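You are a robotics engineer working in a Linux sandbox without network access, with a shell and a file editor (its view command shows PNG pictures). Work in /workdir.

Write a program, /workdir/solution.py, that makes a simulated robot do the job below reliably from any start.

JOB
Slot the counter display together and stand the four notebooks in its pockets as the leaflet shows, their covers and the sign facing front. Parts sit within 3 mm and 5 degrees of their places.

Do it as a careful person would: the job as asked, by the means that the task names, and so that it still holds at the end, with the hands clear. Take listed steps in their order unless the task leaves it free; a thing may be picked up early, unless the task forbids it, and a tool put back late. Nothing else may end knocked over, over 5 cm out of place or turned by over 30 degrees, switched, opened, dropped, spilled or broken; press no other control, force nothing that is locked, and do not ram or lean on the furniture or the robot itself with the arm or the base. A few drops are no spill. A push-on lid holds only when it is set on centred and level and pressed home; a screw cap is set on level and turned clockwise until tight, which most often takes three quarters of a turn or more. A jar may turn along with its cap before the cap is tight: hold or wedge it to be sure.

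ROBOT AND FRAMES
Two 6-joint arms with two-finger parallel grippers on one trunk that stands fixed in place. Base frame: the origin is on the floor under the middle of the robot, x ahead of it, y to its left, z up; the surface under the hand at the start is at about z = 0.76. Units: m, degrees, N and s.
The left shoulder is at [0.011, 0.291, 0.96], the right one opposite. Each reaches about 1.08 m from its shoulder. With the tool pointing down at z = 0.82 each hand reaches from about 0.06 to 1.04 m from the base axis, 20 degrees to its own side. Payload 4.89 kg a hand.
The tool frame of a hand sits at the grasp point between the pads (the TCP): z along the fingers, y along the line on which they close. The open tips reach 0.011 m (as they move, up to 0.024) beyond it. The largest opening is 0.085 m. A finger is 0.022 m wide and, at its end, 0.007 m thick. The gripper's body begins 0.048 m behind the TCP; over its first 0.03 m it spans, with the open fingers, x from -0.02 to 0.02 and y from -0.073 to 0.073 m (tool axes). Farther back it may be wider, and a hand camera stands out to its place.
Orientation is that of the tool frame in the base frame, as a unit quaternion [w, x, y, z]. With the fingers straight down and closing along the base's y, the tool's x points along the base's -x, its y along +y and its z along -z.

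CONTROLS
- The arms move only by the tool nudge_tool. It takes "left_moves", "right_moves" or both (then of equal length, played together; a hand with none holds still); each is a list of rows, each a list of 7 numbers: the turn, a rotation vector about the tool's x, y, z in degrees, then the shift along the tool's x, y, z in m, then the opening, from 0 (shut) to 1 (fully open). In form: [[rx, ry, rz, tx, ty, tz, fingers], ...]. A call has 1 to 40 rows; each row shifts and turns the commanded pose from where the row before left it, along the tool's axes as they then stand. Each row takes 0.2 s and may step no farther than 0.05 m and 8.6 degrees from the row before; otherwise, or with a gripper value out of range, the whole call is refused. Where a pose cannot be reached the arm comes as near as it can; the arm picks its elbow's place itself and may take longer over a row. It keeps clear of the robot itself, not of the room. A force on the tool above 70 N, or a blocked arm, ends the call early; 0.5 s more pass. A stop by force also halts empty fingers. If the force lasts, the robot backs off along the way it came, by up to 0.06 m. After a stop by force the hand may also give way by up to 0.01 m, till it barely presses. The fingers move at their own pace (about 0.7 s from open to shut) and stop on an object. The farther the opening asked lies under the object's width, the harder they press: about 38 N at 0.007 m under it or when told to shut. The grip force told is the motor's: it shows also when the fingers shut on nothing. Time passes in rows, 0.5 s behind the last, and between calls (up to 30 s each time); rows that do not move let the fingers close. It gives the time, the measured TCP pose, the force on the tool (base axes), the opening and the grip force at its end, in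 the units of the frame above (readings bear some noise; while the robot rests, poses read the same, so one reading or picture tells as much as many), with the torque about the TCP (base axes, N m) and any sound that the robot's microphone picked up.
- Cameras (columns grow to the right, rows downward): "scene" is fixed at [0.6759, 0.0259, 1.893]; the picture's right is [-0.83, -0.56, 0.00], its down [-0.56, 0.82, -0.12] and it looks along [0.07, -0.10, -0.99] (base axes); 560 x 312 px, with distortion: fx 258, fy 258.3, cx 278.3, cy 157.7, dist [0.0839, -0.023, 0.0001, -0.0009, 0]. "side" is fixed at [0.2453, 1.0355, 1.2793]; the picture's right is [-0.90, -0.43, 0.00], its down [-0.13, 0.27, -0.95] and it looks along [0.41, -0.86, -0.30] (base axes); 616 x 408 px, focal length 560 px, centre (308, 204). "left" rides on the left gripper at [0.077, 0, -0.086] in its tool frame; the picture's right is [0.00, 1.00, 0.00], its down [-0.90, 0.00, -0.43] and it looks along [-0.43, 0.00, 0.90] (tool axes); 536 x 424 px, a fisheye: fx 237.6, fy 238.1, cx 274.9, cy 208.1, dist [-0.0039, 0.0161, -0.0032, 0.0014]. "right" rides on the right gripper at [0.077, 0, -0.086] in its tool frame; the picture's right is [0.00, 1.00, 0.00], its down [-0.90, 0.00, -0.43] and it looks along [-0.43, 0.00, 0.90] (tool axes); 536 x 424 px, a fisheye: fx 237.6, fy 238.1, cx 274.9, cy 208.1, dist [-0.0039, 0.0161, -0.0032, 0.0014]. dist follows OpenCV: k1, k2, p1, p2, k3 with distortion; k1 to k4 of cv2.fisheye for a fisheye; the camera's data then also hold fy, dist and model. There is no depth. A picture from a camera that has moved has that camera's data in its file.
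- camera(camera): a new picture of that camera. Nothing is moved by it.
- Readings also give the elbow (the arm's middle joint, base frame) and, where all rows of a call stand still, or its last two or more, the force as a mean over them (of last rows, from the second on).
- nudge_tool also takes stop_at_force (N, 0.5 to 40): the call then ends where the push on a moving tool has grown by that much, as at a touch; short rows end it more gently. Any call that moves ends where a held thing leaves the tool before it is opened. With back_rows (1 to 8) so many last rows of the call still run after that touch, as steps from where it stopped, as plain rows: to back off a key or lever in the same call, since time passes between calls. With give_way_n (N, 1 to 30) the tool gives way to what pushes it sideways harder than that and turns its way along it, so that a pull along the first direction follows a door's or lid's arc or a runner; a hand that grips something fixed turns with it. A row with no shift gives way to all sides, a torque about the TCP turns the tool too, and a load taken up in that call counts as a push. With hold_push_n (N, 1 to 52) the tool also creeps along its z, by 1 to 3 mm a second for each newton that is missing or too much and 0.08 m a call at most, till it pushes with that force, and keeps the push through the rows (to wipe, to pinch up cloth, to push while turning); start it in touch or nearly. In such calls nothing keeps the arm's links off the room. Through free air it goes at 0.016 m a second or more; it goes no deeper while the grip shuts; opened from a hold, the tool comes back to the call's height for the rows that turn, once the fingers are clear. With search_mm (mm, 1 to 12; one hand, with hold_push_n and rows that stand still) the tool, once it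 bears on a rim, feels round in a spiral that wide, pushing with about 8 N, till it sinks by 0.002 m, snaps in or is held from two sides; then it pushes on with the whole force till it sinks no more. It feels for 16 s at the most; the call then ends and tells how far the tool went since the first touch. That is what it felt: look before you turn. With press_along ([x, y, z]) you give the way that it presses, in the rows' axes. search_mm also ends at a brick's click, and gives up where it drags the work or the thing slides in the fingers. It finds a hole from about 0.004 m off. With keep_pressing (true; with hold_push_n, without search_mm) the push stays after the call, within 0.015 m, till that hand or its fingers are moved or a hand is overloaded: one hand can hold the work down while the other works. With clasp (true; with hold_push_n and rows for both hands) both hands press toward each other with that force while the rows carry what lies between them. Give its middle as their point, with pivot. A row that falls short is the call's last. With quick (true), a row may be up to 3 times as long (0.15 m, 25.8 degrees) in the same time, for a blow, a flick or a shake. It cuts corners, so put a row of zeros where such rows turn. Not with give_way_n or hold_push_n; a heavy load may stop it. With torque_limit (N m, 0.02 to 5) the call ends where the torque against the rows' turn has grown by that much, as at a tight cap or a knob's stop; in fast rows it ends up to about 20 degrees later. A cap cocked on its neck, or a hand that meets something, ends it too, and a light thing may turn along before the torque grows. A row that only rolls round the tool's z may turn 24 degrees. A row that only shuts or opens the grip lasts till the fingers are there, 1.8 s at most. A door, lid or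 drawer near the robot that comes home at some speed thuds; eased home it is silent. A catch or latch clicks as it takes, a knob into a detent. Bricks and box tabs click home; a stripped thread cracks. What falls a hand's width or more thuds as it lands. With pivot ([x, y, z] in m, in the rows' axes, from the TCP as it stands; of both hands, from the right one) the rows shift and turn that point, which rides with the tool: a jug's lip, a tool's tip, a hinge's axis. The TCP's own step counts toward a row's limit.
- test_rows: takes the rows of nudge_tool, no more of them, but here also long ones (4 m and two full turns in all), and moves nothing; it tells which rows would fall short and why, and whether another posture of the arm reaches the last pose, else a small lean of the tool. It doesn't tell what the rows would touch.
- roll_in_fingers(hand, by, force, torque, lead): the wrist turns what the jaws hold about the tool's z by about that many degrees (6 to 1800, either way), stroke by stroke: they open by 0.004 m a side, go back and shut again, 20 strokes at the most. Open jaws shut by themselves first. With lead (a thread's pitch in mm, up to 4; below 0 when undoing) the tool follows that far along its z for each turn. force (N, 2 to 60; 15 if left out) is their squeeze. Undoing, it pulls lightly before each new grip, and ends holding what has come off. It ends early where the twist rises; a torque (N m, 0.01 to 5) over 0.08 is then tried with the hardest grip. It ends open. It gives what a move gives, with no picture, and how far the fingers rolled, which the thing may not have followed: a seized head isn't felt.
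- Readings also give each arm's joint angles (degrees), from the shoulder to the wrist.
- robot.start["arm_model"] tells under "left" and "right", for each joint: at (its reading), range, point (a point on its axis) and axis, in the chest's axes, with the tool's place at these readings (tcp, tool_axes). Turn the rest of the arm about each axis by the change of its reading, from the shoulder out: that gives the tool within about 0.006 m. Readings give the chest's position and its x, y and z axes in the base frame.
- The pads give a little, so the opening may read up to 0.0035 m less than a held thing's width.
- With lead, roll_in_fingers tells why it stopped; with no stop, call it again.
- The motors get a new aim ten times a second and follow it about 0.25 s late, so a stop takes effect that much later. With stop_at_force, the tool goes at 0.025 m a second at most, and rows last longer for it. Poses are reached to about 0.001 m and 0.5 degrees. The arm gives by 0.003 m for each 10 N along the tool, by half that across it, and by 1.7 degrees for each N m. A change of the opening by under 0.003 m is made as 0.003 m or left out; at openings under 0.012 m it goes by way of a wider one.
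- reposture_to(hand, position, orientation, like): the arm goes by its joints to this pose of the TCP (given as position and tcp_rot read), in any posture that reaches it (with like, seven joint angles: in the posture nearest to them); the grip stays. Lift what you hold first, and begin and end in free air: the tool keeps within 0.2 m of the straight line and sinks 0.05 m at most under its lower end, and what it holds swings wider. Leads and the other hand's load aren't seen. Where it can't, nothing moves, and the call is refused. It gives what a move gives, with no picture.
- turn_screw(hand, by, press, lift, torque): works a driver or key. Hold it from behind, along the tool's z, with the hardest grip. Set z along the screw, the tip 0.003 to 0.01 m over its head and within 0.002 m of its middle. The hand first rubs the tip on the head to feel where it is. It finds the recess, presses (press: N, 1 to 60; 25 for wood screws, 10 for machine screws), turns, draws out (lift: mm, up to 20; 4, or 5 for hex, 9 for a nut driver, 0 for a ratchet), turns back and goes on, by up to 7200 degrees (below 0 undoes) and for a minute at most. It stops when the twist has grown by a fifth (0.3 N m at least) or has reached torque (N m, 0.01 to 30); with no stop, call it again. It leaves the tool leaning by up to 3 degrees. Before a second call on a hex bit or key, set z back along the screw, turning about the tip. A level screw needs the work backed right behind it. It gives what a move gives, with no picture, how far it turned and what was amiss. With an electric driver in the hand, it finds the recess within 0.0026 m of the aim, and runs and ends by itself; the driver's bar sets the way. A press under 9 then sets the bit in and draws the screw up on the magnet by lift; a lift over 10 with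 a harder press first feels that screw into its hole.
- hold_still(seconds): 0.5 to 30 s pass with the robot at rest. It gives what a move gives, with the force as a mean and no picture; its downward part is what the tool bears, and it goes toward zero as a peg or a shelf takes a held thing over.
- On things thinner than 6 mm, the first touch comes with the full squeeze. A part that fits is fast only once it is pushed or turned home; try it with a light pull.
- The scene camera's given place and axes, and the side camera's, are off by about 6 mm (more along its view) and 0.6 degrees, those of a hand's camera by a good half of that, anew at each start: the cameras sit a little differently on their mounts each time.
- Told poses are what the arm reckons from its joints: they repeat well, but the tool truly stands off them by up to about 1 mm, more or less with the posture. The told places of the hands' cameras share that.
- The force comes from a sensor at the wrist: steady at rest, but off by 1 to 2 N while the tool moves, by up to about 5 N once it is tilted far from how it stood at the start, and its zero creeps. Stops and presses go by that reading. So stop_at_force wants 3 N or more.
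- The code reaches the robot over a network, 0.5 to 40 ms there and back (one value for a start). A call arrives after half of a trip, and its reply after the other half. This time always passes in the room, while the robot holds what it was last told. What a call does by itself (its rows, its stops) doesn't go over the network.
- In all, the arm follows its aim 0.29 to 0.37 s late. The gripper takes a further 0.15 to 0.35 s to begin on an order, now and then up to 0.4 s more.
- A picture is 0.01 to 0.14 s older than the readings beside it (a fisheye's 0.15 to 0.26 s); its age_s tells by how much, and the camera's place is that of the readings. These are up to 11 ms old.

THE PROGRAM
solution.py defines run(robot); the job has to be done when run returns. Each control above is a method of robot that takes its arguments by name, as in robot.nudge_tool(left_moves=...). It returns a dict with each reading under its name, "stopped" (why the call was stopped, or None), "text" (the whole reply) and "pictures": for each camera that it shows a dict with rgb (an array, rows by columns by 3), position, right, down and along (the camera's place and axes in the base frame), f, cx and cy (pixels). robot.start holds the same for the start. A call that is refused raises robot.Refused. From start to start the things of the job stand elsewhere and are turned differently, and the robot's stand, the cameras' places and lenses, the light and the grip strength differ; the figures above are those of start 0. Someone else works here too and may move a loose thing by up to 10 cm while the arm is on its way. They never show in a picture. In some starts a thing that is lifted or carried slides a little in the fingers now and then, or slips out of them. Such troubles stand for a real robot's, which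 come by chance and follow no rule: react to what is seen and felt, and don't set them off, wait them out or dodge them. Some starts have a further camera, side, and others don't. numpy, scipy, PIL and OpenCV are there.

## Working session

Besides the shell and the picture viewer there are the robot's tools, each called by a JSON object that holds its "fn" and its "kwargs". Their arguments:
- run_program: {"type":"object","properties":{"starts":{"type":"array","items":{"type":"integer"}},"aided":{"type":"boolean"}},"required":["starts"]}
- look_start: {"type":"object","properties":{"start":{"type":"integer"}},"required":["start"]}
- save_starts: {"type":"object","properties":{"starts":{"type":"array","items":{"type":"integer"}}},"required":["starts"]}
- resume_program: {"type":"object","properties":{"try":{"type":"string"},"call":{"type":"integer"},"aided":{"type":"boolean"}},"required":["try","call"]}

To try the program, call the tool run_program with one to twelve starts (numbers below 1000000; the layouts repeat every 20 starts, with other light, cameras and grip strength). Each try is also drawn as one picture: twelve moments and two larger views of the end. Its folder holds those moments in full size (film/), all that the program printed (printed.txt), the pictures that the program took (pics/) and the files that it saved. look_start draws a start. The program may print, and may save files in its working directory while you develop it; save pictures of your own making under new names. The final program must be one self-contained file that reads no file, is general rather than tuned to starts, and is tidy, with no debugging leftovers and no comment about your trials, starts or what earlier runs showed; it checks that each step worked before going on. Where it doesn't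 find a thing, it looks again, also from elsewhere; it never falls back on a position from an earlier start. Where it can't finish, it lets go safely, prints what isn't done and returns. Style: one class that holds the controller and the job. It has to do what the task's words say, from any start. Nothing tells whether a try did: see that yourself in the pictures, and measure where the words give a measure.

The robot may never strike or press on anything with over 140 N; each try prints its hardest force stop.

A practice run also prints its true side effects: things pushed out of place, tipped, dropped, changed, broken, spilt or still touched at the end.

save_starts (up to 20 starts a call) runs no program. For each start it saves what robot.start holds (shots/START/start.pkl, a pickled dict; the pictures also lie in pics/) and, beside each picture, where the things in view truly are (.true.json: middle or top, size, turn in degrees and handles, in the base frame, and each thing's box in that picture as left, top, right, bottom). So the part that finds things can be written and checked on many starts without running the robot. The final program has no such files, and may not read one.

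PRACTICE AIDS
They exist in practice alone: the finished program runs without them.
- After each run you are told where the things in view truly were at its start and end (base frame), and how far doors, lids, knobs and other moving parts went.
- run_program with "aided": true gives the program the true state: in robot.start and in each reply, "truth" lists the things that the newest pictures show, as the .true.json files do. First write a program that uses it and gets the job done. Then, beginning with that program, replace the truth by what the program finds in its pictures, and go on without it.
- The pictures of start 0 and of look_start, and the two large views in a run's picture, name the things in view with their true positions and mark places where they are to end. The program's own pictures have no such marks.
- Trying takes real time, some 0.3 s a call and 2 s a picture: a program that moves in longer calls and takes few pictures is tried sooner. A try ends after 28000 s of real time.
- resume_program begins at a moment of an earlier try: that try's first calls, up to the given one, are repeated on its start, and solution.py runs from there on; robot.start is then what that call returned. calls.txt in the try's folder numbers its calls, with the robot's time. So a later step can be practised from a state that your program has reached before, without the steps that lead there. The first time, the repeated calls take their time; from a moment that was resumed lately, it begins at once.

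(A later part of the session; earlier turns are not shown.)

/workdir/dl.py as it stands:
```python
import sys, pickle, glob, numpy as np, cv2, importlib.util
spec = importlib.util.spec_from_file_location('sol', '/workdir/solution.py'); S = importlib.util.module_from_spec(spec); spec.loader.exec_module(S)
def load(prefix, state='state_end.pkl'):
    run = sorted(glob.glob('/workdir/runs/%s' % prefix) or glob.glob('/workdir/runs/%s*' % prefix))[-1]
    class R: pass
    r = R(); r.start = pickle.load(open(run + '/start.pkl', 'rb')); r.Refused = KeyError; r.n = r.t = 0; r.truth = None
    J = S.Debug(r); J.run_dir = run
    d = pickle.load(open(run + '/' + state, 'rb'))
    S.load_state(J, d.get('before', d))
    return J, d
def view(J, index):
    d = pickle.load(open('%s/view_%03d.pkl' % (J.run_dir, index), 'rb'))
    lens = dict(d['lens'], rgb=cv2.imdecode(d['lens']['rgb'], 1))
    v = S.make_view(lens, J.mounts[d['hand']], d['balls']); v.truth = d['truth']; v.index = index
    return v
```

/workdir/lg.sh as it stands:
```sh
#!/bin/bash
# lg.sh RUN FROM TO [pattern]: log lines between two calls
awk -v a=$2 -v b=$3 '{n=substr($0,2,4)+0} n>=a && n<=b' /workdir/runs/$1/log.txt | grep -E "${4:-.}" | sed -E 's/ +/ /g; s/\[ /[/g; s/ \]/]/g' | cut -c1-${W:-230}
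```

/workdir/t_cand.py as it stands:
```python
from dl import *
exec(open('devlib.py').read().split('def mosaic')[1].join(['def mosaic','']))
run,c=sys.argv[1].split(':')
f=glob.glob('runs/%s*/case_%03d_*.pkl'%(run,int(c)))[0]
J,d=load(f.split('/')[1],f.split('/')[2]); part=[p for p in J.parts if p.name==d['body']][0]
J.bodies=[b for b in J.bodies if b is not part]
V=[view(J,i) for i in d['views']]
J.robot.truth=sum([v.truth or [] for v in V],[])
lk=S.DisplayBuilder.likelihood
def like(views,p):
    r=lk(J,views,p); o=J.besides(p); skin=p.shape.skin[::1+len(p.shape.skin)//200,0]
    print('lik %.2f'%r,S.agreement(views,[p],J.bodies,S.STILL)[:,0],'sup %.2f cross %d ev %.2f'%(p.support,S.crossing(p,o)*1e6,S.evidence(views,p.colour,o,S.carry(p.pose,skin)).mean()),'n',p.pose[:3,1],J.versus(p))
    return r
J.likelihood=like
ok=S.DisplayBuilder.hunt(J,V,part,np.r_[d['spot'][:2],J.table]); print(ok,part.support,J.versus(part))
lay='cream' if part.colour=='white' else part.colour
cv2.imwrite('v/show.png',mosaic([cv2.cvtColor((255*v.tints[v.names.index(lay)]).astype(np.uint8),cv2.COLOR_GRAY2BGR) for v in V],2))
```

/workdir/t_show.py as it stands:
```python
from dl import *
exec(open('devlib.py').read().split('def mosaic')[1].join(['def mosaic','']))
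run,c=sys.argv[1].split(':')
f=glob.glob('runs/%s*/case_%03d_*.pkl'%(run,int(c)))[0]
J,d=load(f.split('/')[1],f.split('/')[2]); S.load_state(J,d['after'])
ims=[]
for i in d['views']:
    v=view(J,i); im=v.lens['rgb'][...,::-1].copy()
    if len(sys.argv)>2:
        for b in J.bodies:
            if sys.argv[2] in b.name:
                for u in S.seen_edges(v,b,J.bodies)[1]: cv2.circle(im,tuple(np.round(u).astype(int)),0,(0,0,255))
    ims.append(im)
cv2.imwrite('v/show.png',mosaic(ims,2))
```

View /workdir/v/show.png

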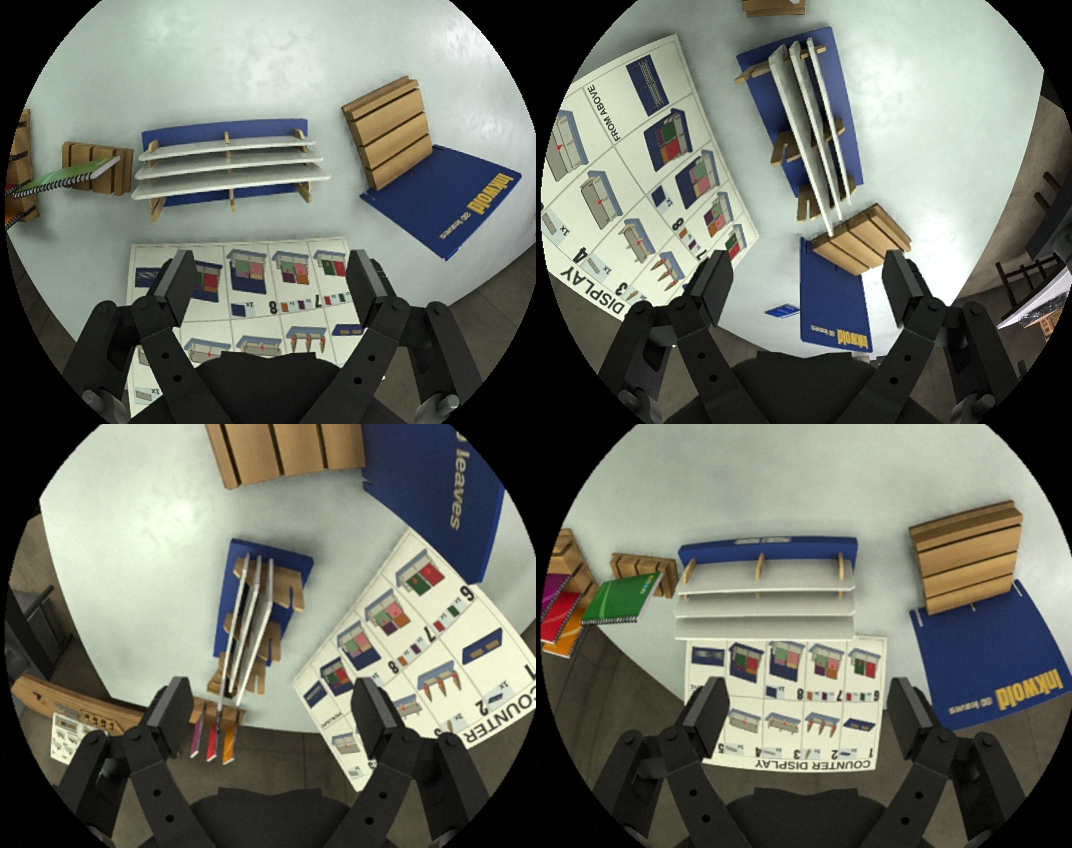

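```bash
cd /workdir && (python3 t_cand.py 030_start40:105 | tail -32 > /tmp/o105.txt &) ; python3 t_cand.py 030_start40:55 | tail -32; sleep 3; cat /tmp/o105.txt; python3 t_show.py 030_start40:55; cp v/show.png v/a.png; python3 t_show.py 030_start40:105
```

```text
lik 0.14 [0.34 0.21] sup 0.27 cross 0 ev -0.43 n [-0.  0. -1.] vs truth [ 41.47  -4.65 -70.39] yaw -36.3 tilt 90
lik 0.15 [0.34 0.22] sup 0.29 cross 0 ev -0.45 n [0. 0. 1.] vs truth [ 41.59  -8.26 -70.42] yaw -36.3 tilt 90
lik 0.13 [0.33 0.2 ] sup 0.28 cross 0 ev -0.43 n [ 0.  0. -1.] vs truth [ 42.09 -24.38 -70.41] yaw -36.5 tilt 90
lik 0.29 [0.73 0.57] sup 0.75 cross 0 ev -0.03 n [-1.   -0.03 -0.  ] vs truth [-0.83  0.15 -0.52] yaw -24.8 tilt 90
lik 0.31 [0.73 0.57] sup 0.75 cross 0 ev 0.04 n [1.   0.03 0.  ] vs truth [-0.82  0.17 -0.53] yaw -21.2 tilt 90
lik 0.41 [0.78 0.56] sup 0.74 cross 0 ev 0.02 n [1.   0.03 0.01] vs truth [-0.99  0.19 -5.9 ] yaw -21.6 tilt 90
lik 0.28 [0.72 0.55] sup 0.70 cross 0 ev -0.03 n [-1.   -0.02 -0.01] vs truth [-1.21  1.77 -0.1 ] yaw 22.3 tilt 90
lik 0.40 [0.78 0.55] sup 0.74 cross 0 ev 0.02 n [-1.   -0.03 -0.01] vs truth [-0.97  0.24 -5.92] yaw -26.0 tilt 90
lik 0.29 [0.73 0.57] sup 0.75 cross 0 ev -0.03 n [-1.   -0.03 -0.  ] vs truth [-0.81  0.15 -0.56] yaw -13.9 tilt 90
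lik 0.58 [0.79 0.3 ] sup 0.40 cross 0 ev 0.12 n [0.99 0.05 0.12] vs truth [ 11.6   -3.46 -22.67] yaw -21.3 tilt 90
lik 0.45 [0.79 0.33] sup 0.39 cross 0 ev 0.15 n [0.99 0.07 0.08] vs truth [ 5.96 -1.65 -9.51] yaw 7.2 tilt 90
lik -0.26 [0.15 0.18] sup 0.27 cross 900 ev -0.87 n [ 0.99 -0.14  0.03] vs truth [ -99.76 -151.73    4.07] yaw 44.2 tilt 90
lik -0.26 [0.11 0.08] sup 0.15 cross 500 ev -0.76 n [ 0.98 -0.22  0.01] vs truth [-102.61 -158.43    7.2 ] yaw 39.5 tilt 90
lik 0.04 [0.14 0.39] sup 0.42 cross 75 ev -0.66 n [ 1.   -0.01 -0.04] vs truth [  4.39 188.33  18.96] yaw -38.4 tilt 90
lik 0.03 [0.14 0.34] sup 0.34 cross 0 ev -0.68 n [ 1.    0.01 -0.01] vs truth [  4.05 184.49  19.77] yaw -37.6 tilt 90
lik 0.56 [0.81 0.32] sup 0.39 cross 0 ev 0.16 n [0.99 0.05 0.11] vs truth [  8.16   0.55 -19.01] yaw -20.2 tilt 90
lik 0.59 [0.81 0.33] sup 0.38 cross 0 ev 0.16 n [0.99 0.06 0.11] vs truth [  8.46  -1.11 -19.1 ] yaw -11.4 tilt 90
lik 0.55 [0.76 0.3 ] sup 0.43 cross 0 ev 0.13 n [0.99 0.01 0.12] vs truth [ 10.58  -1.54 -21.59] yaw 43.0 tilt 90
lik 0.41 [0.78 0.56] sup 0.74 cross 0 ev 0.02 n [1.   0.03 0.01] vs truth [-0.99  0.18 -5.89] yaw -20.1 tilt 90
lik 0.39 [0.83 0.37] sup 0.51 cross 0 ev 0.23 n [1.   0.04 0.08] vs truth [ 2.59 -0.03 -5.36] yaw -33.4 tilt 90
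lik 0.27 [0.87 0.33] sup 0.51 cross 0 ev -0.01 n [0.96 0.04 0.27] vs truth [11.44 -0.67 -3.25] yaw -34.5 tilt 90
False 0.4509184185962137 vs truth [ -3.1   99.17 149.8 ] yaw -40.8 tilt 90
lik -0.21 [0.04 0.33] sup 0.36 cross 1275 ev -0.81 n [-0. -0. -1.] vs truth [ 108.87 -122.06 -140.41] yaw -9.2 tilt 18
lik -0.25 [0.02 0.33] sup 0.43 cross 1100 ev -0.73 n [-0.  0.  1.] vs truth [  99.77 -145.28 -140.42] yaw -8.0 tilt 18
lik -0.32 [0.06 0.18] sup 0.24 cross 1450 ev -0.80 n [ 0. -0. -1.] vs truth [  95.48 -142.1  -140.41] yaw -22.5 tilt 18
lik -0.22 [0.12 0.13] sup 0.19 cross 5075 ev -0.46 n [ 0. -0.  1.] vs truth [  80.54  -74.01 -140.43] yaw 24.5 tilt 18
lik -0.85 [0. 0.] sup 0.00 cross 0 ev 0.00 n [-0.5   0.85 -0.17] vs truth [-201.93 -226.57   61.67] yaw 24.4 tilt 18
lik -0.81 [0.04 0.12] sup 0.21 cross 0 ev -0.11 n [0.65 0.74 0.17] vs truth [-163.93 -240.9    36.55] yaw -38.7 tilt 18
lik -0.85 [0. 0.] sup 0.00 cross 0 ev 0.00 n [-0.78  0.41 -0.47] vs truth [-226.86 -218.12   69.63] yaw 16.3 tilt 18
lik -0.76 [0.17 0.05] sup 0.17 cross 0 ev -0.03 n [ 0.12  0.98 -0.16] vs truth [-197.12 -236.97   33.24] yaw -1.9 tilt 18
lik -0.84 [0.03 0.01] sup 0.02 cross 0 ev -0.01 n [-0.5  -0.87  0.07] vs truth [-170.   -242.92   76.19] yaw -30.8 tilt 18
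lik 0.21 [0.16 0.28] sup 0.40 cross 0 ev -0.01 n [-0.98  0.19  0.01] vs truth [106.   270.85 -46.04] yaw -12.0 tilt 18
lik -0.71 [0.18 0.14] sup 0.28 cross 0 ev -0.06 n [ 0.16 -0.97 -0.18] vs truth [-190.3  -258.92   26.93] yaw 9.6 tilt 18
lik -0.80 [0.   0.12] sup 0.08 cross 0 ev -0.00 n [-0.25  0.96 -0.09] vs truth [-215.21 -253.01   56.12] yaw 17.0 tilt 18
lik -0.19 [0.12 0.09] sup 0.20 cross 375 ev -0.64 n [ 0.99 -0.15 -0.02] vs truth [  30.54 -458.38  -68.7 ] yaw -9.9 tilt 18
lik -0.07 [0.11 0.09] sup 0.20 cross 0 ev -0.58 n [ 0.98 -0.22  0.  ] vs truth [  27.91 -460.1   -62.54] yaw -13.5 tilt 18
lik 0.19 [0.39 0.33] sup 0.39 cross 50 ev -0.52 n [ 1.   -0.02 -0.04] vs truth [  4.13  20.53 -17.74] yaw -2.3 tilt 18
lik 0.15 [0.36 0.24] sup 0.29 cross 0 ev -0.51 n [ 1.    0.   -0.01] vs truth [  2.73  18.37 -20.1 ] yaw -1.0 tilt 18
lik 0.10 [0.03 0.3 ] sup 0.36 cross 75 ev -0.03 n [-0.97  0.23  0.06] vs truth [108.18 273.76 -73.16] yaw -14.9 tilt 18
lik 0.08 [0.31 0.22] sup 0.35 cross 475 ev -0.11 n [-0.96  0.2   0.17] vs truth [103.67 269.24 -76.65] yaw -13.0 tilt 18
lik 0.30 [0.65 0.2 ] sup 0.25 cross 0 ev -0.38 n [-0.96  0.21 -0.2 ] vs truth [121.99 269.82 -46.8 ] yaw -11.5 tilt 18
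lik 0.19 [0.27 0.5 ] sup 0.44 cross 150 ev -0.53 n [-0.87  0.49  0.  ] vs truth [116.56 249.05 -51.74] yaw -30.0 tilt 18
lik 0.18 [0.29 0.51] sup 0.43 cross 325 ev -0.46 n [-0.91  0.41  0.02] vs truth [114.11 253.11 -52.11] yaw -25.3 tilt 18
lik 0.40 [0.49 0.38] sup 0.55 cross 0 ev -0.07 n [-1. -0.  0.] vs truth [101.37 267.23 -52.71] yaw -0.9 tilt 18
False 0.4501889499509814 vs truth [  3.87  17.88 103.61] yaw -1.2 tilt 18
```

View /workdir/v/a.png

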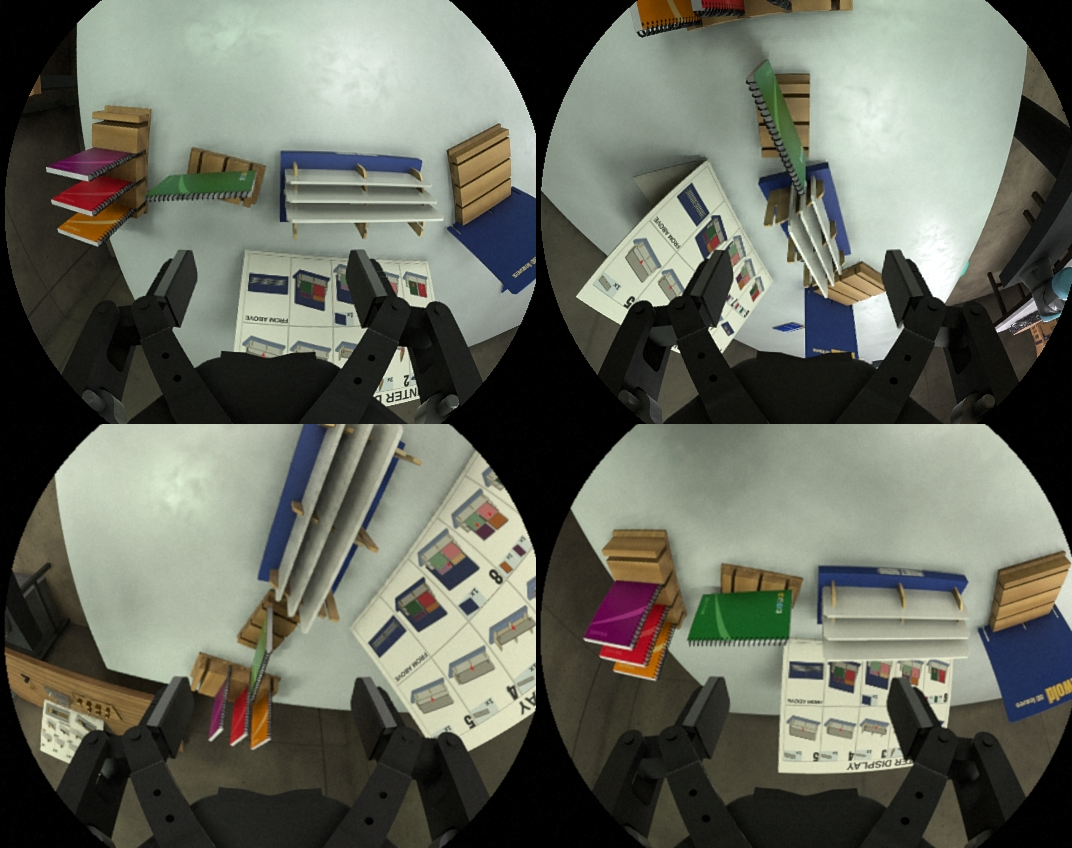

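View /workdir/v/show.png

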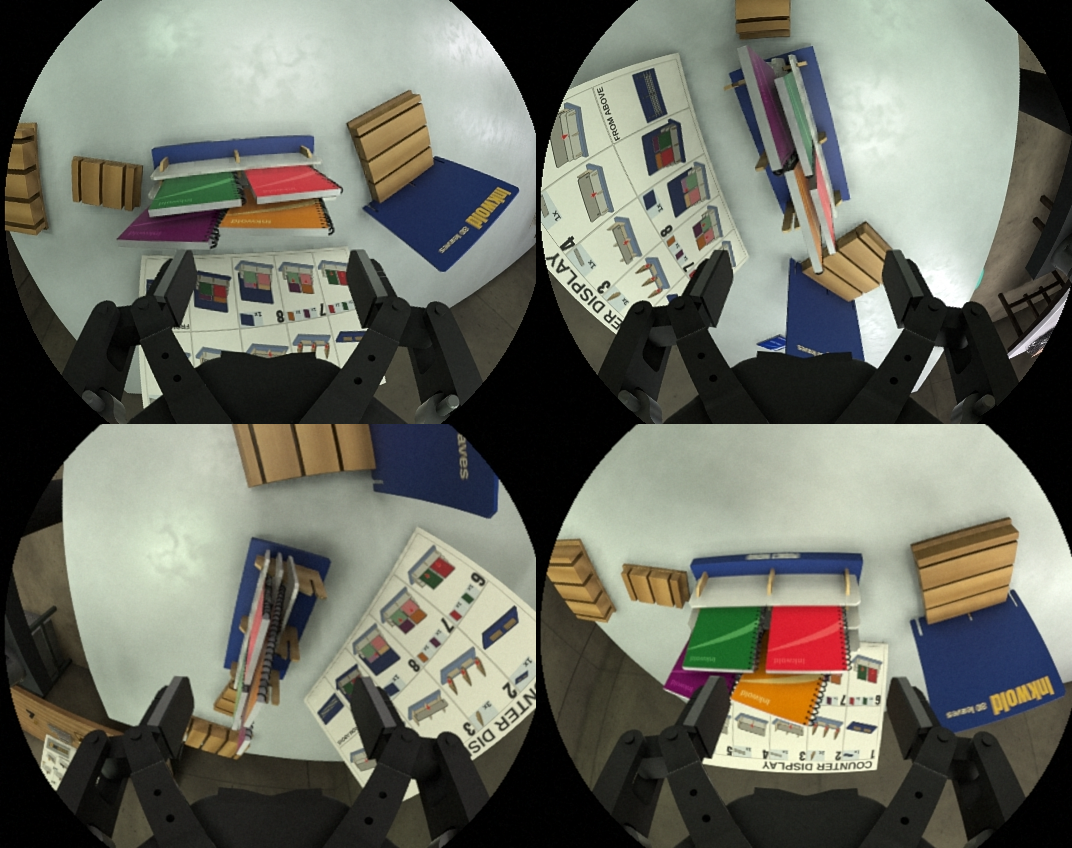

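```bash
cd /workdir && grep -h -A2 -E "sight False" runs/0[23]*/log.txt | sed -E 's/ +/ /g' | cut -c1-200 | head -60; grep -c "sight True" runs/0[23]*/log.txt | awk -F: '{s+=$2} END {print s}'; W=200 ./lg.sh 030_start42 330 480 '!!!|===|take|draw_out|MOVED|seated|lower|hold'
```

```text
[336 869s] sight False red notebook [ 0. -0. -0.] [-0. 0. 0.] match 0.28 sup 0.51 vs truth [-1.85 0.56 1.19] yaw 36.4 tilt 90 case 67
[339 876s] grip left x 0 z -4 lean 30 flip 0 gap 7.2 force 31.1 final True
[341 885s] send left 29 {} err [-28.09 -90.66 110.54] [ 17.67 42.04 -13.61] F [ 1. -0.8 -0.6] gap 0.0 stopped in row 17 (left hand): the held thing left the tool; the commanded pose is now the measure
--
[372 1016s] sight False red notebook [ 0. -0. 0.] [ 0. -0. 0.] match 0.21 sup 0.29 vs truth [-20.52 49.81 66.34] yaw -0.2 tilt 90 case 71
[377 1026s] missed gap 20.0
[377 1026s] !!! FAIL RuntimeError('the fingers missed the red notebook')
--
[444 1300s] sight False red notebook [ 0. 0. -0.] [-0. 0. -0.] match 0.16 sup 0.13 vs truth [-21.04 53.76 66.34] yaw 0.5 tilt 90 case 79
[449 1310s] missed gap 20.0
[449 1310s] !!! FAIL RuntimeError('the fingers missed the red notebook')
--
[ 63 169s] sight False left cheek [-0. 0. -0.] [-0. -0. -0.] match 0.07 sup 0.42 vs truth [ 40.85 -47.79 11.49] yaw 5.9 tilt 90 case 17
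[ 66 174s] send left 10 {'stop_at_force': 3} err [-0.22 0.33 -5.75] [ 0.06 0.05 -0.09] F [-0.3 0.5 0.7] gap 63.1 stopped in row 4 (left hand): the force on the tool changed by as much as was asked; th
[ 67 176s] send left 3 {} err [-1.21 0.89 -3.85] [-0.24 0.23 0.06] F [-1.9 2. 8. ] gap 0.0 []
--
[435 1331s] sight False green notebook [ 0. 0. -0.] [-0. 0. 0.] match 0.18 sup 0.00 vs truth [-0.6 0.44 -0.66] yaw -25.1 tilt 90 case 82
[438 1339s] grip right x -6 z -15 lean 75 flip 0 gap 7.2 force 42.9 final False
[440 1347s] draw_out True dF [-0.4 0. -2.6]
--
[601 1848s] sight False orange notebook [-0. -0. 0.] [-0. -0. -0.] match 0.53 sup 0.65 vs truth [-0.1 2.76 2.6 ] yaw -1.5 tilt 18 case 113
[604 1855s] grip right x 0 z 0 lean -30 flip 1 gap 7.2 force 42.9 final True
[606 1863s] draw_out True dF [ 0.2 0. -1.3]
--
[715 2137s] sight False orange notebook [-0. 0. 0.] [-0. -0. -0.] match 0.21 sup 0.36 vs truth [ 0.99 -17.34 41.55] yaw 0.0 tilt 90 case 141
[720 2148s] missed gap 20.0
[720 2148s] !!! FAIL RuntimeError('the fingers missed the orange notebook')
--
[761 2303s] sight False orange notebook [-0. -0. 0.] [0. 0. 0.] match 0.16 sup 0.13 vs truth [ 4.47 -27.59 41.55] yaw 0.8 tilt 90 case 145
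[766 2314s] missed gap 20.0
[766 2314s] !!! FAIL RuntimeError('the fingers missed the orange notebook')
--
[812 2479s] sight False orange notebook [-0. 0. 0.] [ 0. -0. 0.] match 0.20 sup 0.37 vs truth [ 2.21 -19.27 41.55] yaw -1.8 tilt 90 case 149
[817 2490s] missed gap 20.0
[817 2490s] !!! FAIL RuntimeError('the fingers missed the orange notebook')
--
[886 2775s] sight False orange notebook [-0. 0. 0.] [-0. -0. 0.] match 0.20 sup 0.38 vs truth [ 6.56 -17.43 41.55] yaw 0.1 tilt 90 case 156
[891 2787s] missed gap 20.0
[891 2787s] !!! FAIL RuntimeError('the fingers missed the orange notebook')
52
[345 1025s] !!! hunt medium panel True at [701.6 230.54 828.37] normal [0.99 0.1 0.03] up [-0.04 0.02 1.] sup 0.65 vs truth [-0.4 1.54 -1.63] yaw -0.2 tilt 0 case 58
[345 1025s] take left faces F [0.9 -1.3 -0.6] [0.3 -0.2 -0.1]
[353 1061s] draw_out True dF [0. -0.3 -0.6]
[357 1072s] hold medium panel vs seat [4.12 0.11 98.69] [-0.12 -1.24 0.01] | in hand [4.05 -0.69 -5.72] [-0.25 -1.21 -0.08] | holder [-0.11 0.45 -0.63] [0.05 -0.04 0.08] sup 0.86 0.87 case 60
[360 1075s] hold medium panel vs seat [-0.01 0.66 62.66] [-0.07 -0.26 -0.1] | in hand [0.4 -0.21 -0.09] [-0.11 -0.11 -0.1] | holder [-0.05 -0.36 -0.12] [0.03 -0. 0.01] sup 0.86 0.79 case 61
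[361 1079s] lower 4 vs seat [0.38 0.41 50.27] [-0.24 -0.42 -0.09] dF [-0.1 0. 2.]
[362 1084s] lower 13 vs seat [0.92 0.63 3.26] [0.01 -0.17 -0.26] dF [-1.7 0.8 11.1]
[374 1119s] === MOVE sign to panel rack left x 0 z -23 lean 0 flip 0 cost 0.06
[389 1163s] hold sign vs seat [-1.06 0.44 67.75] [0.31 -0.01 -0.22] | in hand [-0.09 0.2 -0.28] [0.07 0.09 -0.13] | holder [0.73 0.74 -0.8] [0.04 -0.05 -0.07] sup 0.89 0.82 case 64
[392 1167s] hold sign vs seat [-0.22 1.24 24.81] [0.23 -0.11 -0.32] | in hand [0.19 -0.31 0.13] [-0.03 -0.06 -0.01] | holder [0.2 -0.28 0.44] [0.06 0.04 0.09] sup 0.83 0.74 case 65
[395 1169s] hold sign vs seat [0.18 -0.85 24.93] [-0.27 0.1 0.15] | in hand [-0.28 0.01 0.3] [0.01 0.03 0.03] | holder [-0.16 -0.01 0.32] [0.03 0.01 0.05] sup 0.83 0.70 case 66
[398 1170s] hold sign vs seat [0.2 -0.68 24.95] [-0.29 0.11 0.14] | in hand [0. 0.01 0.14] [0. 0.02 -0.] | holder [-0.13 -0.14 0.13] [0.02 0.01 0.01] sup 0.85 0.72 case 67
[399 1174s] lower 4 vs seat [-0.21 -0.85 13.35] [-0.29 0.11 0.14] dF [-0.4 0.2 1.3]
[400 1176s] lower 4 vs seat [-0.05 -0.49 0.25] [-0.29 0.11 0.14] dF [-0.7 0.3 1.1]
[404 1182s] seated sign False [0. 0. 0.] [0. 0. 0.] sup 0.88 vs truth [-7.03 0.76 0.23] yaw -0.5 tilt 3 case 68
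[409 1196s] seated sign False [-0. -0. 0.] [-0. 0. 0.] sup 0.78 vs truth [-7.25 0.02 -0.9] yaw -0.6 tilt 3 case 70
[411 1200s] seated sign False [0. -0. 0.] [0. -0. -0.] sup 0.78 vs truth [-6.03 -0.02 -0.41] yaw -0.4 tilt 3 case 72
[413 1205s] seated sign False [0. 0. -0.] [-0. 0. 0.] sup 0.78 vs truth [-7.88 1.4 -0.13] yaw -0.6 tilt 3 case 74
[413 1205s] !!! FAIL RuntimeError('the sign does not sit right')
[413 1205s] === MOVE sign to panel rack left x 0 z 0 lean 0 flip 0 cost 0.06
[427 1244s] !!! hunt sign True at [721.52 219.26 879.94] normal [0.99 0.12 -0.06] up [0.06 0. 1.] sup 0.66 vs truth [-0.48 0.26 -0.06] yaw -0.2 tilt 3 case 77
[431 1272s] seated sign False [0. -0. 0.] [-0. 0. 0.] sup 0.77 vs truth [-4.76 -1.41 -0.91] yaw -0.4 tilt 3 case 79
[433 1276s] seated sign False [0. 0. 0.] [-0. 0. 0.] sup 0.77 vs truth [-4.9 -1.29 -0.97] yaw -0.3 tilt 3 case 81
[436 1282s] seated sign False [0. 0. 0.] [-0. -0. 0.] sup 0.81 vs truth [-3.86 -1.34 -0.75] yaw -0.3 tilt 3 case 83
[436 1282s] !!! FAIL RuntimeError('the sign does not sit right')
[436 1282s] === MOVE sign to panel rack left x 0 z -47 lean 0 flip 0 cost 0.05
[446 1309s] !!! hunt sign True at [722.66 219.02 879.69] normal [0.99 0.12 -0.05] up [0.05 0. 1.] sup 0.66 vs truth [0.66 0.02 -0.31] yaw -0.3 tilt 3 case 86
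[449 1335s] seated sign False [-0. 0. 0.] [0. -0. -0.] sup 0.77 vs truth [-3.95 -1.17 -1.03] yaw -0.3 tilt 3 case 88
[451 1340s] seated sign False [0. 0. 0.] [-0. 0. -0.] sup 0.86 vs truth [-4.06 -0.88 -1.18] yaw -0.4 tilt 3 case 90
[453 1345s] seated sign False [-0. -0. 0.] [-0. -0. -0.] sup 0.82 vs truth [-3.64 -0.35 -0.86] yaw -0.5 tilt 3 case 92
[453 1345s] !!! FAIL RuntimeError('the sign does not sit right')
[453 1345s] === MOVE sign to panel rack left x 0 z 0 lean 0 flip 0 cost 0.06
[462 1370s] !!! hunt sign True at [722.66 218.99 879.76] normal [0.99 0.12 -0.05] up [0.05 0. 1.] sup 0.65 vs truth [0.66 -0.01 -0.24] yaw -0.3 tilt 3 case 95
[465 1396s] seated sign False [-0. 0. -0.] [0. -0. 0.] sup 0.90 vs truth [-3.95 -1.57 -1.] yaw -0.4 tilt 3 case 97
[467 1401s] seated sign False [0. 0. 0.] [-0. -0. -0.] sup 0.81 vs truth [-4.79 -0.93 -0.37] yaw -0.4 tilt 3 case 99
[469 1406s] seated sign False [0. 0. 0.] [0. -0. 0.] sup 0.81 vs truth [-3.6 -0.87 -0.78] yaw -0.4 tilt 3 case 101
[469 1406s] !!! FAIL RuntimeError('the sign does not sit right')
[469 1406s] === MOVE sign to panel rack left x 0 z -47 lean 0 flip 0 cost 0.05
[479 1432s] !!! hunt sign True at [721.75 219.18 879.77] normal [0.99 0.12 -0.06] up [0.06 0. 1.] sup 0.65 vs truth [-0.25 0.18 -0.23] yaw -0.2 tilt 3 case 104
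[479 1432s] take left faces F [1.3 -0.5 -0.3] [0.5 0. -0.3]
```

```bash
cd /workdir && sed -n 1,291p src/a_geo.py
```

```text
"""Slot the counter display together and stand the four notebooks in its pockets.

The kit is modelled as extruded outlines. The hand cameras are calibrated on the display's
base; racks and parts are found by their colours and measured by their edges. One hand
sets each part while the other watches, and every step is checked in new pictures.
"""
from functools import lru_cache
from itertools import islice, product
from types import SimpleNamespace as Record

import cv2
import numpy as np
from scipy.spatial.distance import cdist
from scipy.spatial.transform import Rotation

MM = 0.001
DEG = np.pi / 180
HANDS = ("left", "right")
OTHER = {"left": "right", "right": "left"}
SIDE = {"left": 1, "right": -1}
TABLE = 0.76
FULL_GAP = 0.0853
FINGER_ROOM = 13 * MM
UP = np.array([0.0, 0.0, 1.0])


# ---------------------------------------------------------------- poses

def frame(place=(0, 0, 0), axes=None):
    pose = np.eye(4)
    pose[:3, 3] = place
    if axes is not None:
        pose[:3, :3] = axes
    return pose


def shift(x=0.0, y=0.0, z=0.0):
    return frame((x, y, z))


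def turn(axis, degrees):
    return frame(axes=Rotation.from_euler(axis, degrees, degrees=True).as_matrix())


def inverse(pose):
    return np.linalg.inv(pose)


def carry(pose, points):
    """Points moved by a pose, or by each pose of a stack."""
    if pose.ndim == 3:
        return points @ pose[:, :3, :3].transpose(0, 2, 1) + pose[:, None, :3, 3]
    return np.asarray(points) @ pose[:3, :3].T + pose[:3, 3]


def to_pose(step):
    """Pose (or stack of poses) from shifts followed by rotation vectors."""
    step = np.asarray(step, float)
    pose = np.zeros(step.shape[:-1] + (4, 4))
    pose[..., :3, :3] = Rotation.from_rotvec(step[..., 3:]).as_matrix()
    pose[..., :3, 3] = step[..., :3]
    pose[..., 3, 3] = 1
    return pose


def to_step(pose):
    return np.r_[pose[:3, 3], Rotation.from_matrix(pose[:3, :3]).as_rotvec()]


def apart(first, second):
    """Distance (m) and angle (degrees) between two poses."""
    step = to_step(inverse(first) @ second)
    return np.linalg.norm(step[:3]), np.linalg.norm(step[3:]) / DEG


def turned(poses, pose):
    """Angles (radians) by which each pose of a stack is turned from one pose."""
    return np.arccos(np.clip((np.sum(poses[:, :3, :3] * pose[:3, :3], (1, 2)) - 1) / 2, -1, 1))


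def between(first, second, share):
    return first @ to_pose(to_step(inverse(first) @ second) * share)


def unit(vectors):
    return vectors / (np.linalg.norm(vectors, axis=-1, keepdims=True) + 1e-12)


def spread(shifts, turns):
    """Six standard deviations from mm and degrees."""
    return np.r_[np.broadcast_to(shifts, 3) * MM, np.broadcast_to(turns, 3) * DEG]


def lattice(*axes):
    return np.stack(np.meshgrid(*axes, indexing="ij"), -1).reshape(-1, len(axes))


def around(limit, step):
    count = int(round(limit / step))
    return np.arange(-count, count + 1) * step


def middles(low, high, step):
    count = max(1, int(round((high - low) / step)))
    return low + (np.arange(count) + 0.5) * (high - low) / count


DOWN = frame(axes=np.diag([-1.0, 1.0, -1.0]))
STILL = np.eye(4)[None]


# ---------------------------------------------------------------- shapes

CELL = 0.25 * MM
RIM = 12
SKIN = 5 * MM


def solid(outline, y0, y1):
    """An outline in x and z (counter-clockwise) extruded along y, with its distance field."""
    low, high = outline.min(0), outline.max(0)
    field = None
    if len(outline) > 4:
        size = np.ceil((high - low) / CELL).astype(int) + 2 * RIM + 1
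        mask = np.zeros(size[::-1], np.uint8)
        cv2.fillPoly(mask, [np.round((outline - low) / CELL).astype(np.int32) + RIM], 1)
        outside = cv2.distanceTransform(1 - mask, cv2.DIST_L2, 5)
        field = (outside - np.maximum(cv2.distanceTransform(mask, cv2.DIST_L2, 5) - 1, 0)) * CELL
    return Record(low=np.array([low[0], y0, low[1]]), high=np.array([high[0], y1, high[1]]),
                  field=field)


def outline_distance(block, x, z):
    rows, columns = block.field.shape
    column = np.clip((x - block.low[0]) / CELL + RIM + 0.5, 0, columns - 1).astype(int)
    row = np.clip((z - block.low[2]) / CELL + RIM + 0.5, 0, rows - 1).astype(int)
    return block.field[row, column]


def solid_distance(block, points):
    beyond = np.maximum(block.low - points, points - block.high)
    flat = np.maximum(beyond[..., 0], beyond[..., 2])
    if block.field is not None:
        flat = np.maximum(flat, outline_distance(block, points[..., 0], points[..., 2]))
    corner = np.hypot(np.maximum(beyond[..., 0], 0), np.maximum(beyond[..., 2], 0))
    flat = np.where(flat > 0, np.maximum(flat, corner), flat)
    across = beyond[..., 1]
    return (np.hypot(np.maximum(flat, 0), np.maximum(across, 0))
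            + np.minimum(np.maximum(flat, across), 0))


def edge_samples(start, end, normal, other_normal, step=3 * MM):
    """Rows of point, direction and the two faces' normals along one edge."""
    start, end = np.asarray(start, float), np.asarray(end, float)
    length = np.linalg.norm(end - start)
    way = (end - start) / length
    return [[start + way * along, way, normal, other_normal]
            for along in middles(0.5 * MM, length - 0.5 * MM, step)]


def prism(outline_mm, y0_mm, y1_mm, colour, rim_colour=None):
    """A shape: solids, samples along the edges, and coloured samples on the faces."""
    outline, y0, y1 = np.array(outline_mm, float) * MM, y0_mm * MM, y1_mm * MM
    block = solid(outline, y0, y1)
    block.colour = colour
    corners = np.insert(outline, 1, 0, axis=1)
    ways = unit(np.roll(corners, -1, 0) - corners)
    outward = np.stack([ways[:, 2], ways[:, 1], -ways[:, 0]], 1)
    across = np.array([0.0, 1.0, 0.0])
    edges, skin, colours = [], [], []
    for i, (a, b) in enumerate(zip(corners, np.roll(corners, -1, 0))):
        edges += edge_samples(a + y0 * across, b + y0 * across, outward[i], -across)
        edges += edge_samples(a + y1 * across, b + y1 * across, outward[i], across)
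        if outward[i] @ ways[i - 1] > 0.3:
            edges += edge_samples(a + y0 * across, a + y1 * across, outward[i], outward[i - 1])
        for along, y in lattice(middles(0, np.linalg.norm(b - a), SKIN), middles(y0, y1, SKIN)):
            skin.append([a + along * ways[i] + y * across, outward[i]])
            colours.append(rim_colour or colour)
    for x, z in lattice(middles(block.low[0], block.high[0], SKIN),
                        middles(block.low[2], block.high[2], SKIN)):
        if block.field is None or outline_distance(block, x, z) < -MM:
            skin += [[(x, y0, z), -across], [(x, y1, z), across]]
            colours += [colour, colour]
    return Record(solids=[block], low=block.low, high=block.high, edges=np.array(edges),
                  skin=np.array(skin), colours=np.array(colours), two_tone=rim_colour is not None,
                  prints=[])


def box(x, y, z, colour, rim_colour=None):
    return prism([(x[0], z[0]), (x[1], z[0]), (x[1], z[1]), (x[0], z[1])], *y, colour, rim_colour)


def patch(x, y, z):
    """Points on a printed patch of a face."""
    return lattice(middles(*x, 2), [y], middles(*z, 2)) * MM


def joined(*shapes):
    return Record(solids=[block for shape in shapes for block in shape.solids],
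                  low=np.min([shape.low for shape in shapes], 0),
                  high=np.max([shape.high for shape in shapes], 0),
                  edges=np.concatenate([shape.edges for shape in shapes]),
                  skin=np.concatenate([shape.skin for shape in shapes]),
                  colours=np.concatenate([shape.colours for shape in shapes]), two_tone=False)


# ---------------------------------------------------------------- the kit (mm)

BASE_TOP = 20
RISER_TOP = 50
TAB = 16
HALF_SLOT = 2.3
CHEEK_PLACES = (103, 0, -103)
CHEEK_SLOTS = {"low panel": (-32, 20), "medium panel": (-16, 28), "tall panel": (0, 36),
               "sign": (30, 40)}
PANEL_HEIGHTS = {"low panel": 55, "medium panel": 80, "tall panel": 105, "sign": 225}
# A little ahead of its pocket's middle a notebook has no room to stay leaning.
POCKETS = {"green": (-24.25, -51.5, BASE_TOP), "red": (-24.25, 51.5, BASE_TOP),
           "purple": (-8.25, -51.5, RISER_TOP), "orange": (-8.25, 51.5, RISER_TOP)}
RACK_FLOOR = 8


def base_shape():
    shape = joined(box((-60, 60), (-125, 125), (0, BASE_TOP), "blue"),
                   box((-11.8, -4.2), (14.5, 88.5), (BASE_TOP, RISER_TOP), "wood"),
                   box((-11.8, -4.2), (-88.5, -14.5), (BASE_TOP, RISER_TOP), "wood"))
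    slots = []
    for y in CHEEK_PLACES:
        corners = MM * np.array([(-25.3, y - HALF_SLOT, BASE_TOP), (25.3, y - HALF_SLOT, BASE_TOP),
                                 (25.3, y + HALF_SLOT, BASE_TOP), (-25.3, y + HALF_SLOT, BASE_TOP)])
        for a, b in zip(corners, np.roll(corners, -1, 0)):
            slots += edge_samples(a, b, UP, UP)
    shape.edges = np.concatenate([shape.edges[shape.edges[:, 0, 2] > 5 * MM], slots])
    return shape


def cheek_shape():
    def top(x):
        return min(96, 50 + 0.762 * (x + 46))

    outline = [(-46, TAB), (-25, TAB), (-25, 4), (-22.5, 0), (22.5, 0), (25, 4), (25, TAB),
               (46, TAB), (46, 92), (44, 96)]
    for x, depth in reversed(CHEEK_SLOTS.values()):
        back, front = x + HALF_SLOT, x - HALF_SLOT
        outline += [(back + 2, top(back)), (back, top(back) - 4), (back, TAB + depth),
                    (front, TAB + depth), (front, top(front) - 4), (front - 2, top(front))]
    return prism(outline + [(-44, 50), (-46, 46)], -2, 2, "wood")


def panel_shape(name):
    height, depth = PANEL_HEIGHTS[name], CHEEK_SLOTS[name][1]
    outline = [(-118, 4), (-116, 0)]
    for x in sorted(CHEEK_PLACES):
        left, right = x - HALF_SLOT, x + HALF_SLOT
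        outline += [(left - 2, 0), (left, 4), (left, depth), (right, depth), (right, 4),
                    (right + 2, 0)]
    outline += [(116, 0), (118, 4), (118, height - 6), (112, height), (-112, height),
                (-118, height - 6)]
    shape = prism(outline, -2, 2, "blue" if name == "sign" else "white")
    shape.prints = [patch((-90, 10), -2, (186, 210))] if name == "sign" else []
    return shape


def notebook_shape(colour):
    """A notebook; on the left its covers end within the spiral."""
    shape = box((-47, 47), (-3.5, 3.5), (0, 146), colour, "white")
    spine = [edge_samples((-41.5 * MM, 3.5 * MM * side, 0), (-41.5 * MM, 3.5 * MM * side, 0.146),
                          (0, side, 0), (0, side, 0)) for side in (-1, 1)]
    shape.edges = np.concatenate([shape.edges[shape.edges[:, 0, 0] > -38 * MM], *spine])
    shape.colours[shape.skin[:, 0, 0] < -38 * MM] = "any"
    shape.prints = [patch((2, 38), -3.5, (11, 21)), patch((-22, 28), 3.5, (113, 129)),
                    patch((-44, -38), -3.5, (8, 138)), patch((-44, -38), 3.5, (8, 138))]
    return shape


def leaflet_shape():
    """The leaning leaflet on its foot; only its face is looked for."""
    shape = prism([(0, 0), (200, 0), (156, 268), (152, 270), (0, 6)], -210, 210, "cream")
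    face = np.array([-0.866, 0.0, 0.5])
    shape.edges = shape.edges[(shape.edges[:, 2:] @ face).max(1) > 0.99]
    on_face = np.nonzero(shape.skin[:, 1] @ face > 0.99)[0][::3]
    shape.skin, shape.colours = shape.skin[on_face], shape.colours[on_face]
    return shape


def rack_shape(half_width, half_length, height, seats, half_gap):
    """A wooden floor with blocks between the seats."""
    walls = [seats[0] - 15] + [y + s * half_gap for y in seats for s in (-1, 1)] + [seats[-1] + 15]
    floor = box((-half_width, half_width), (-half_length, half_length), (0, RACK_FLOOR), "wood")
    return joined(floor, *[box((-half_width, half_width), ends, (RACK_FLOOR, height), "wood")
                           for ends in zip(walls[::2], walls[1::2])])
```

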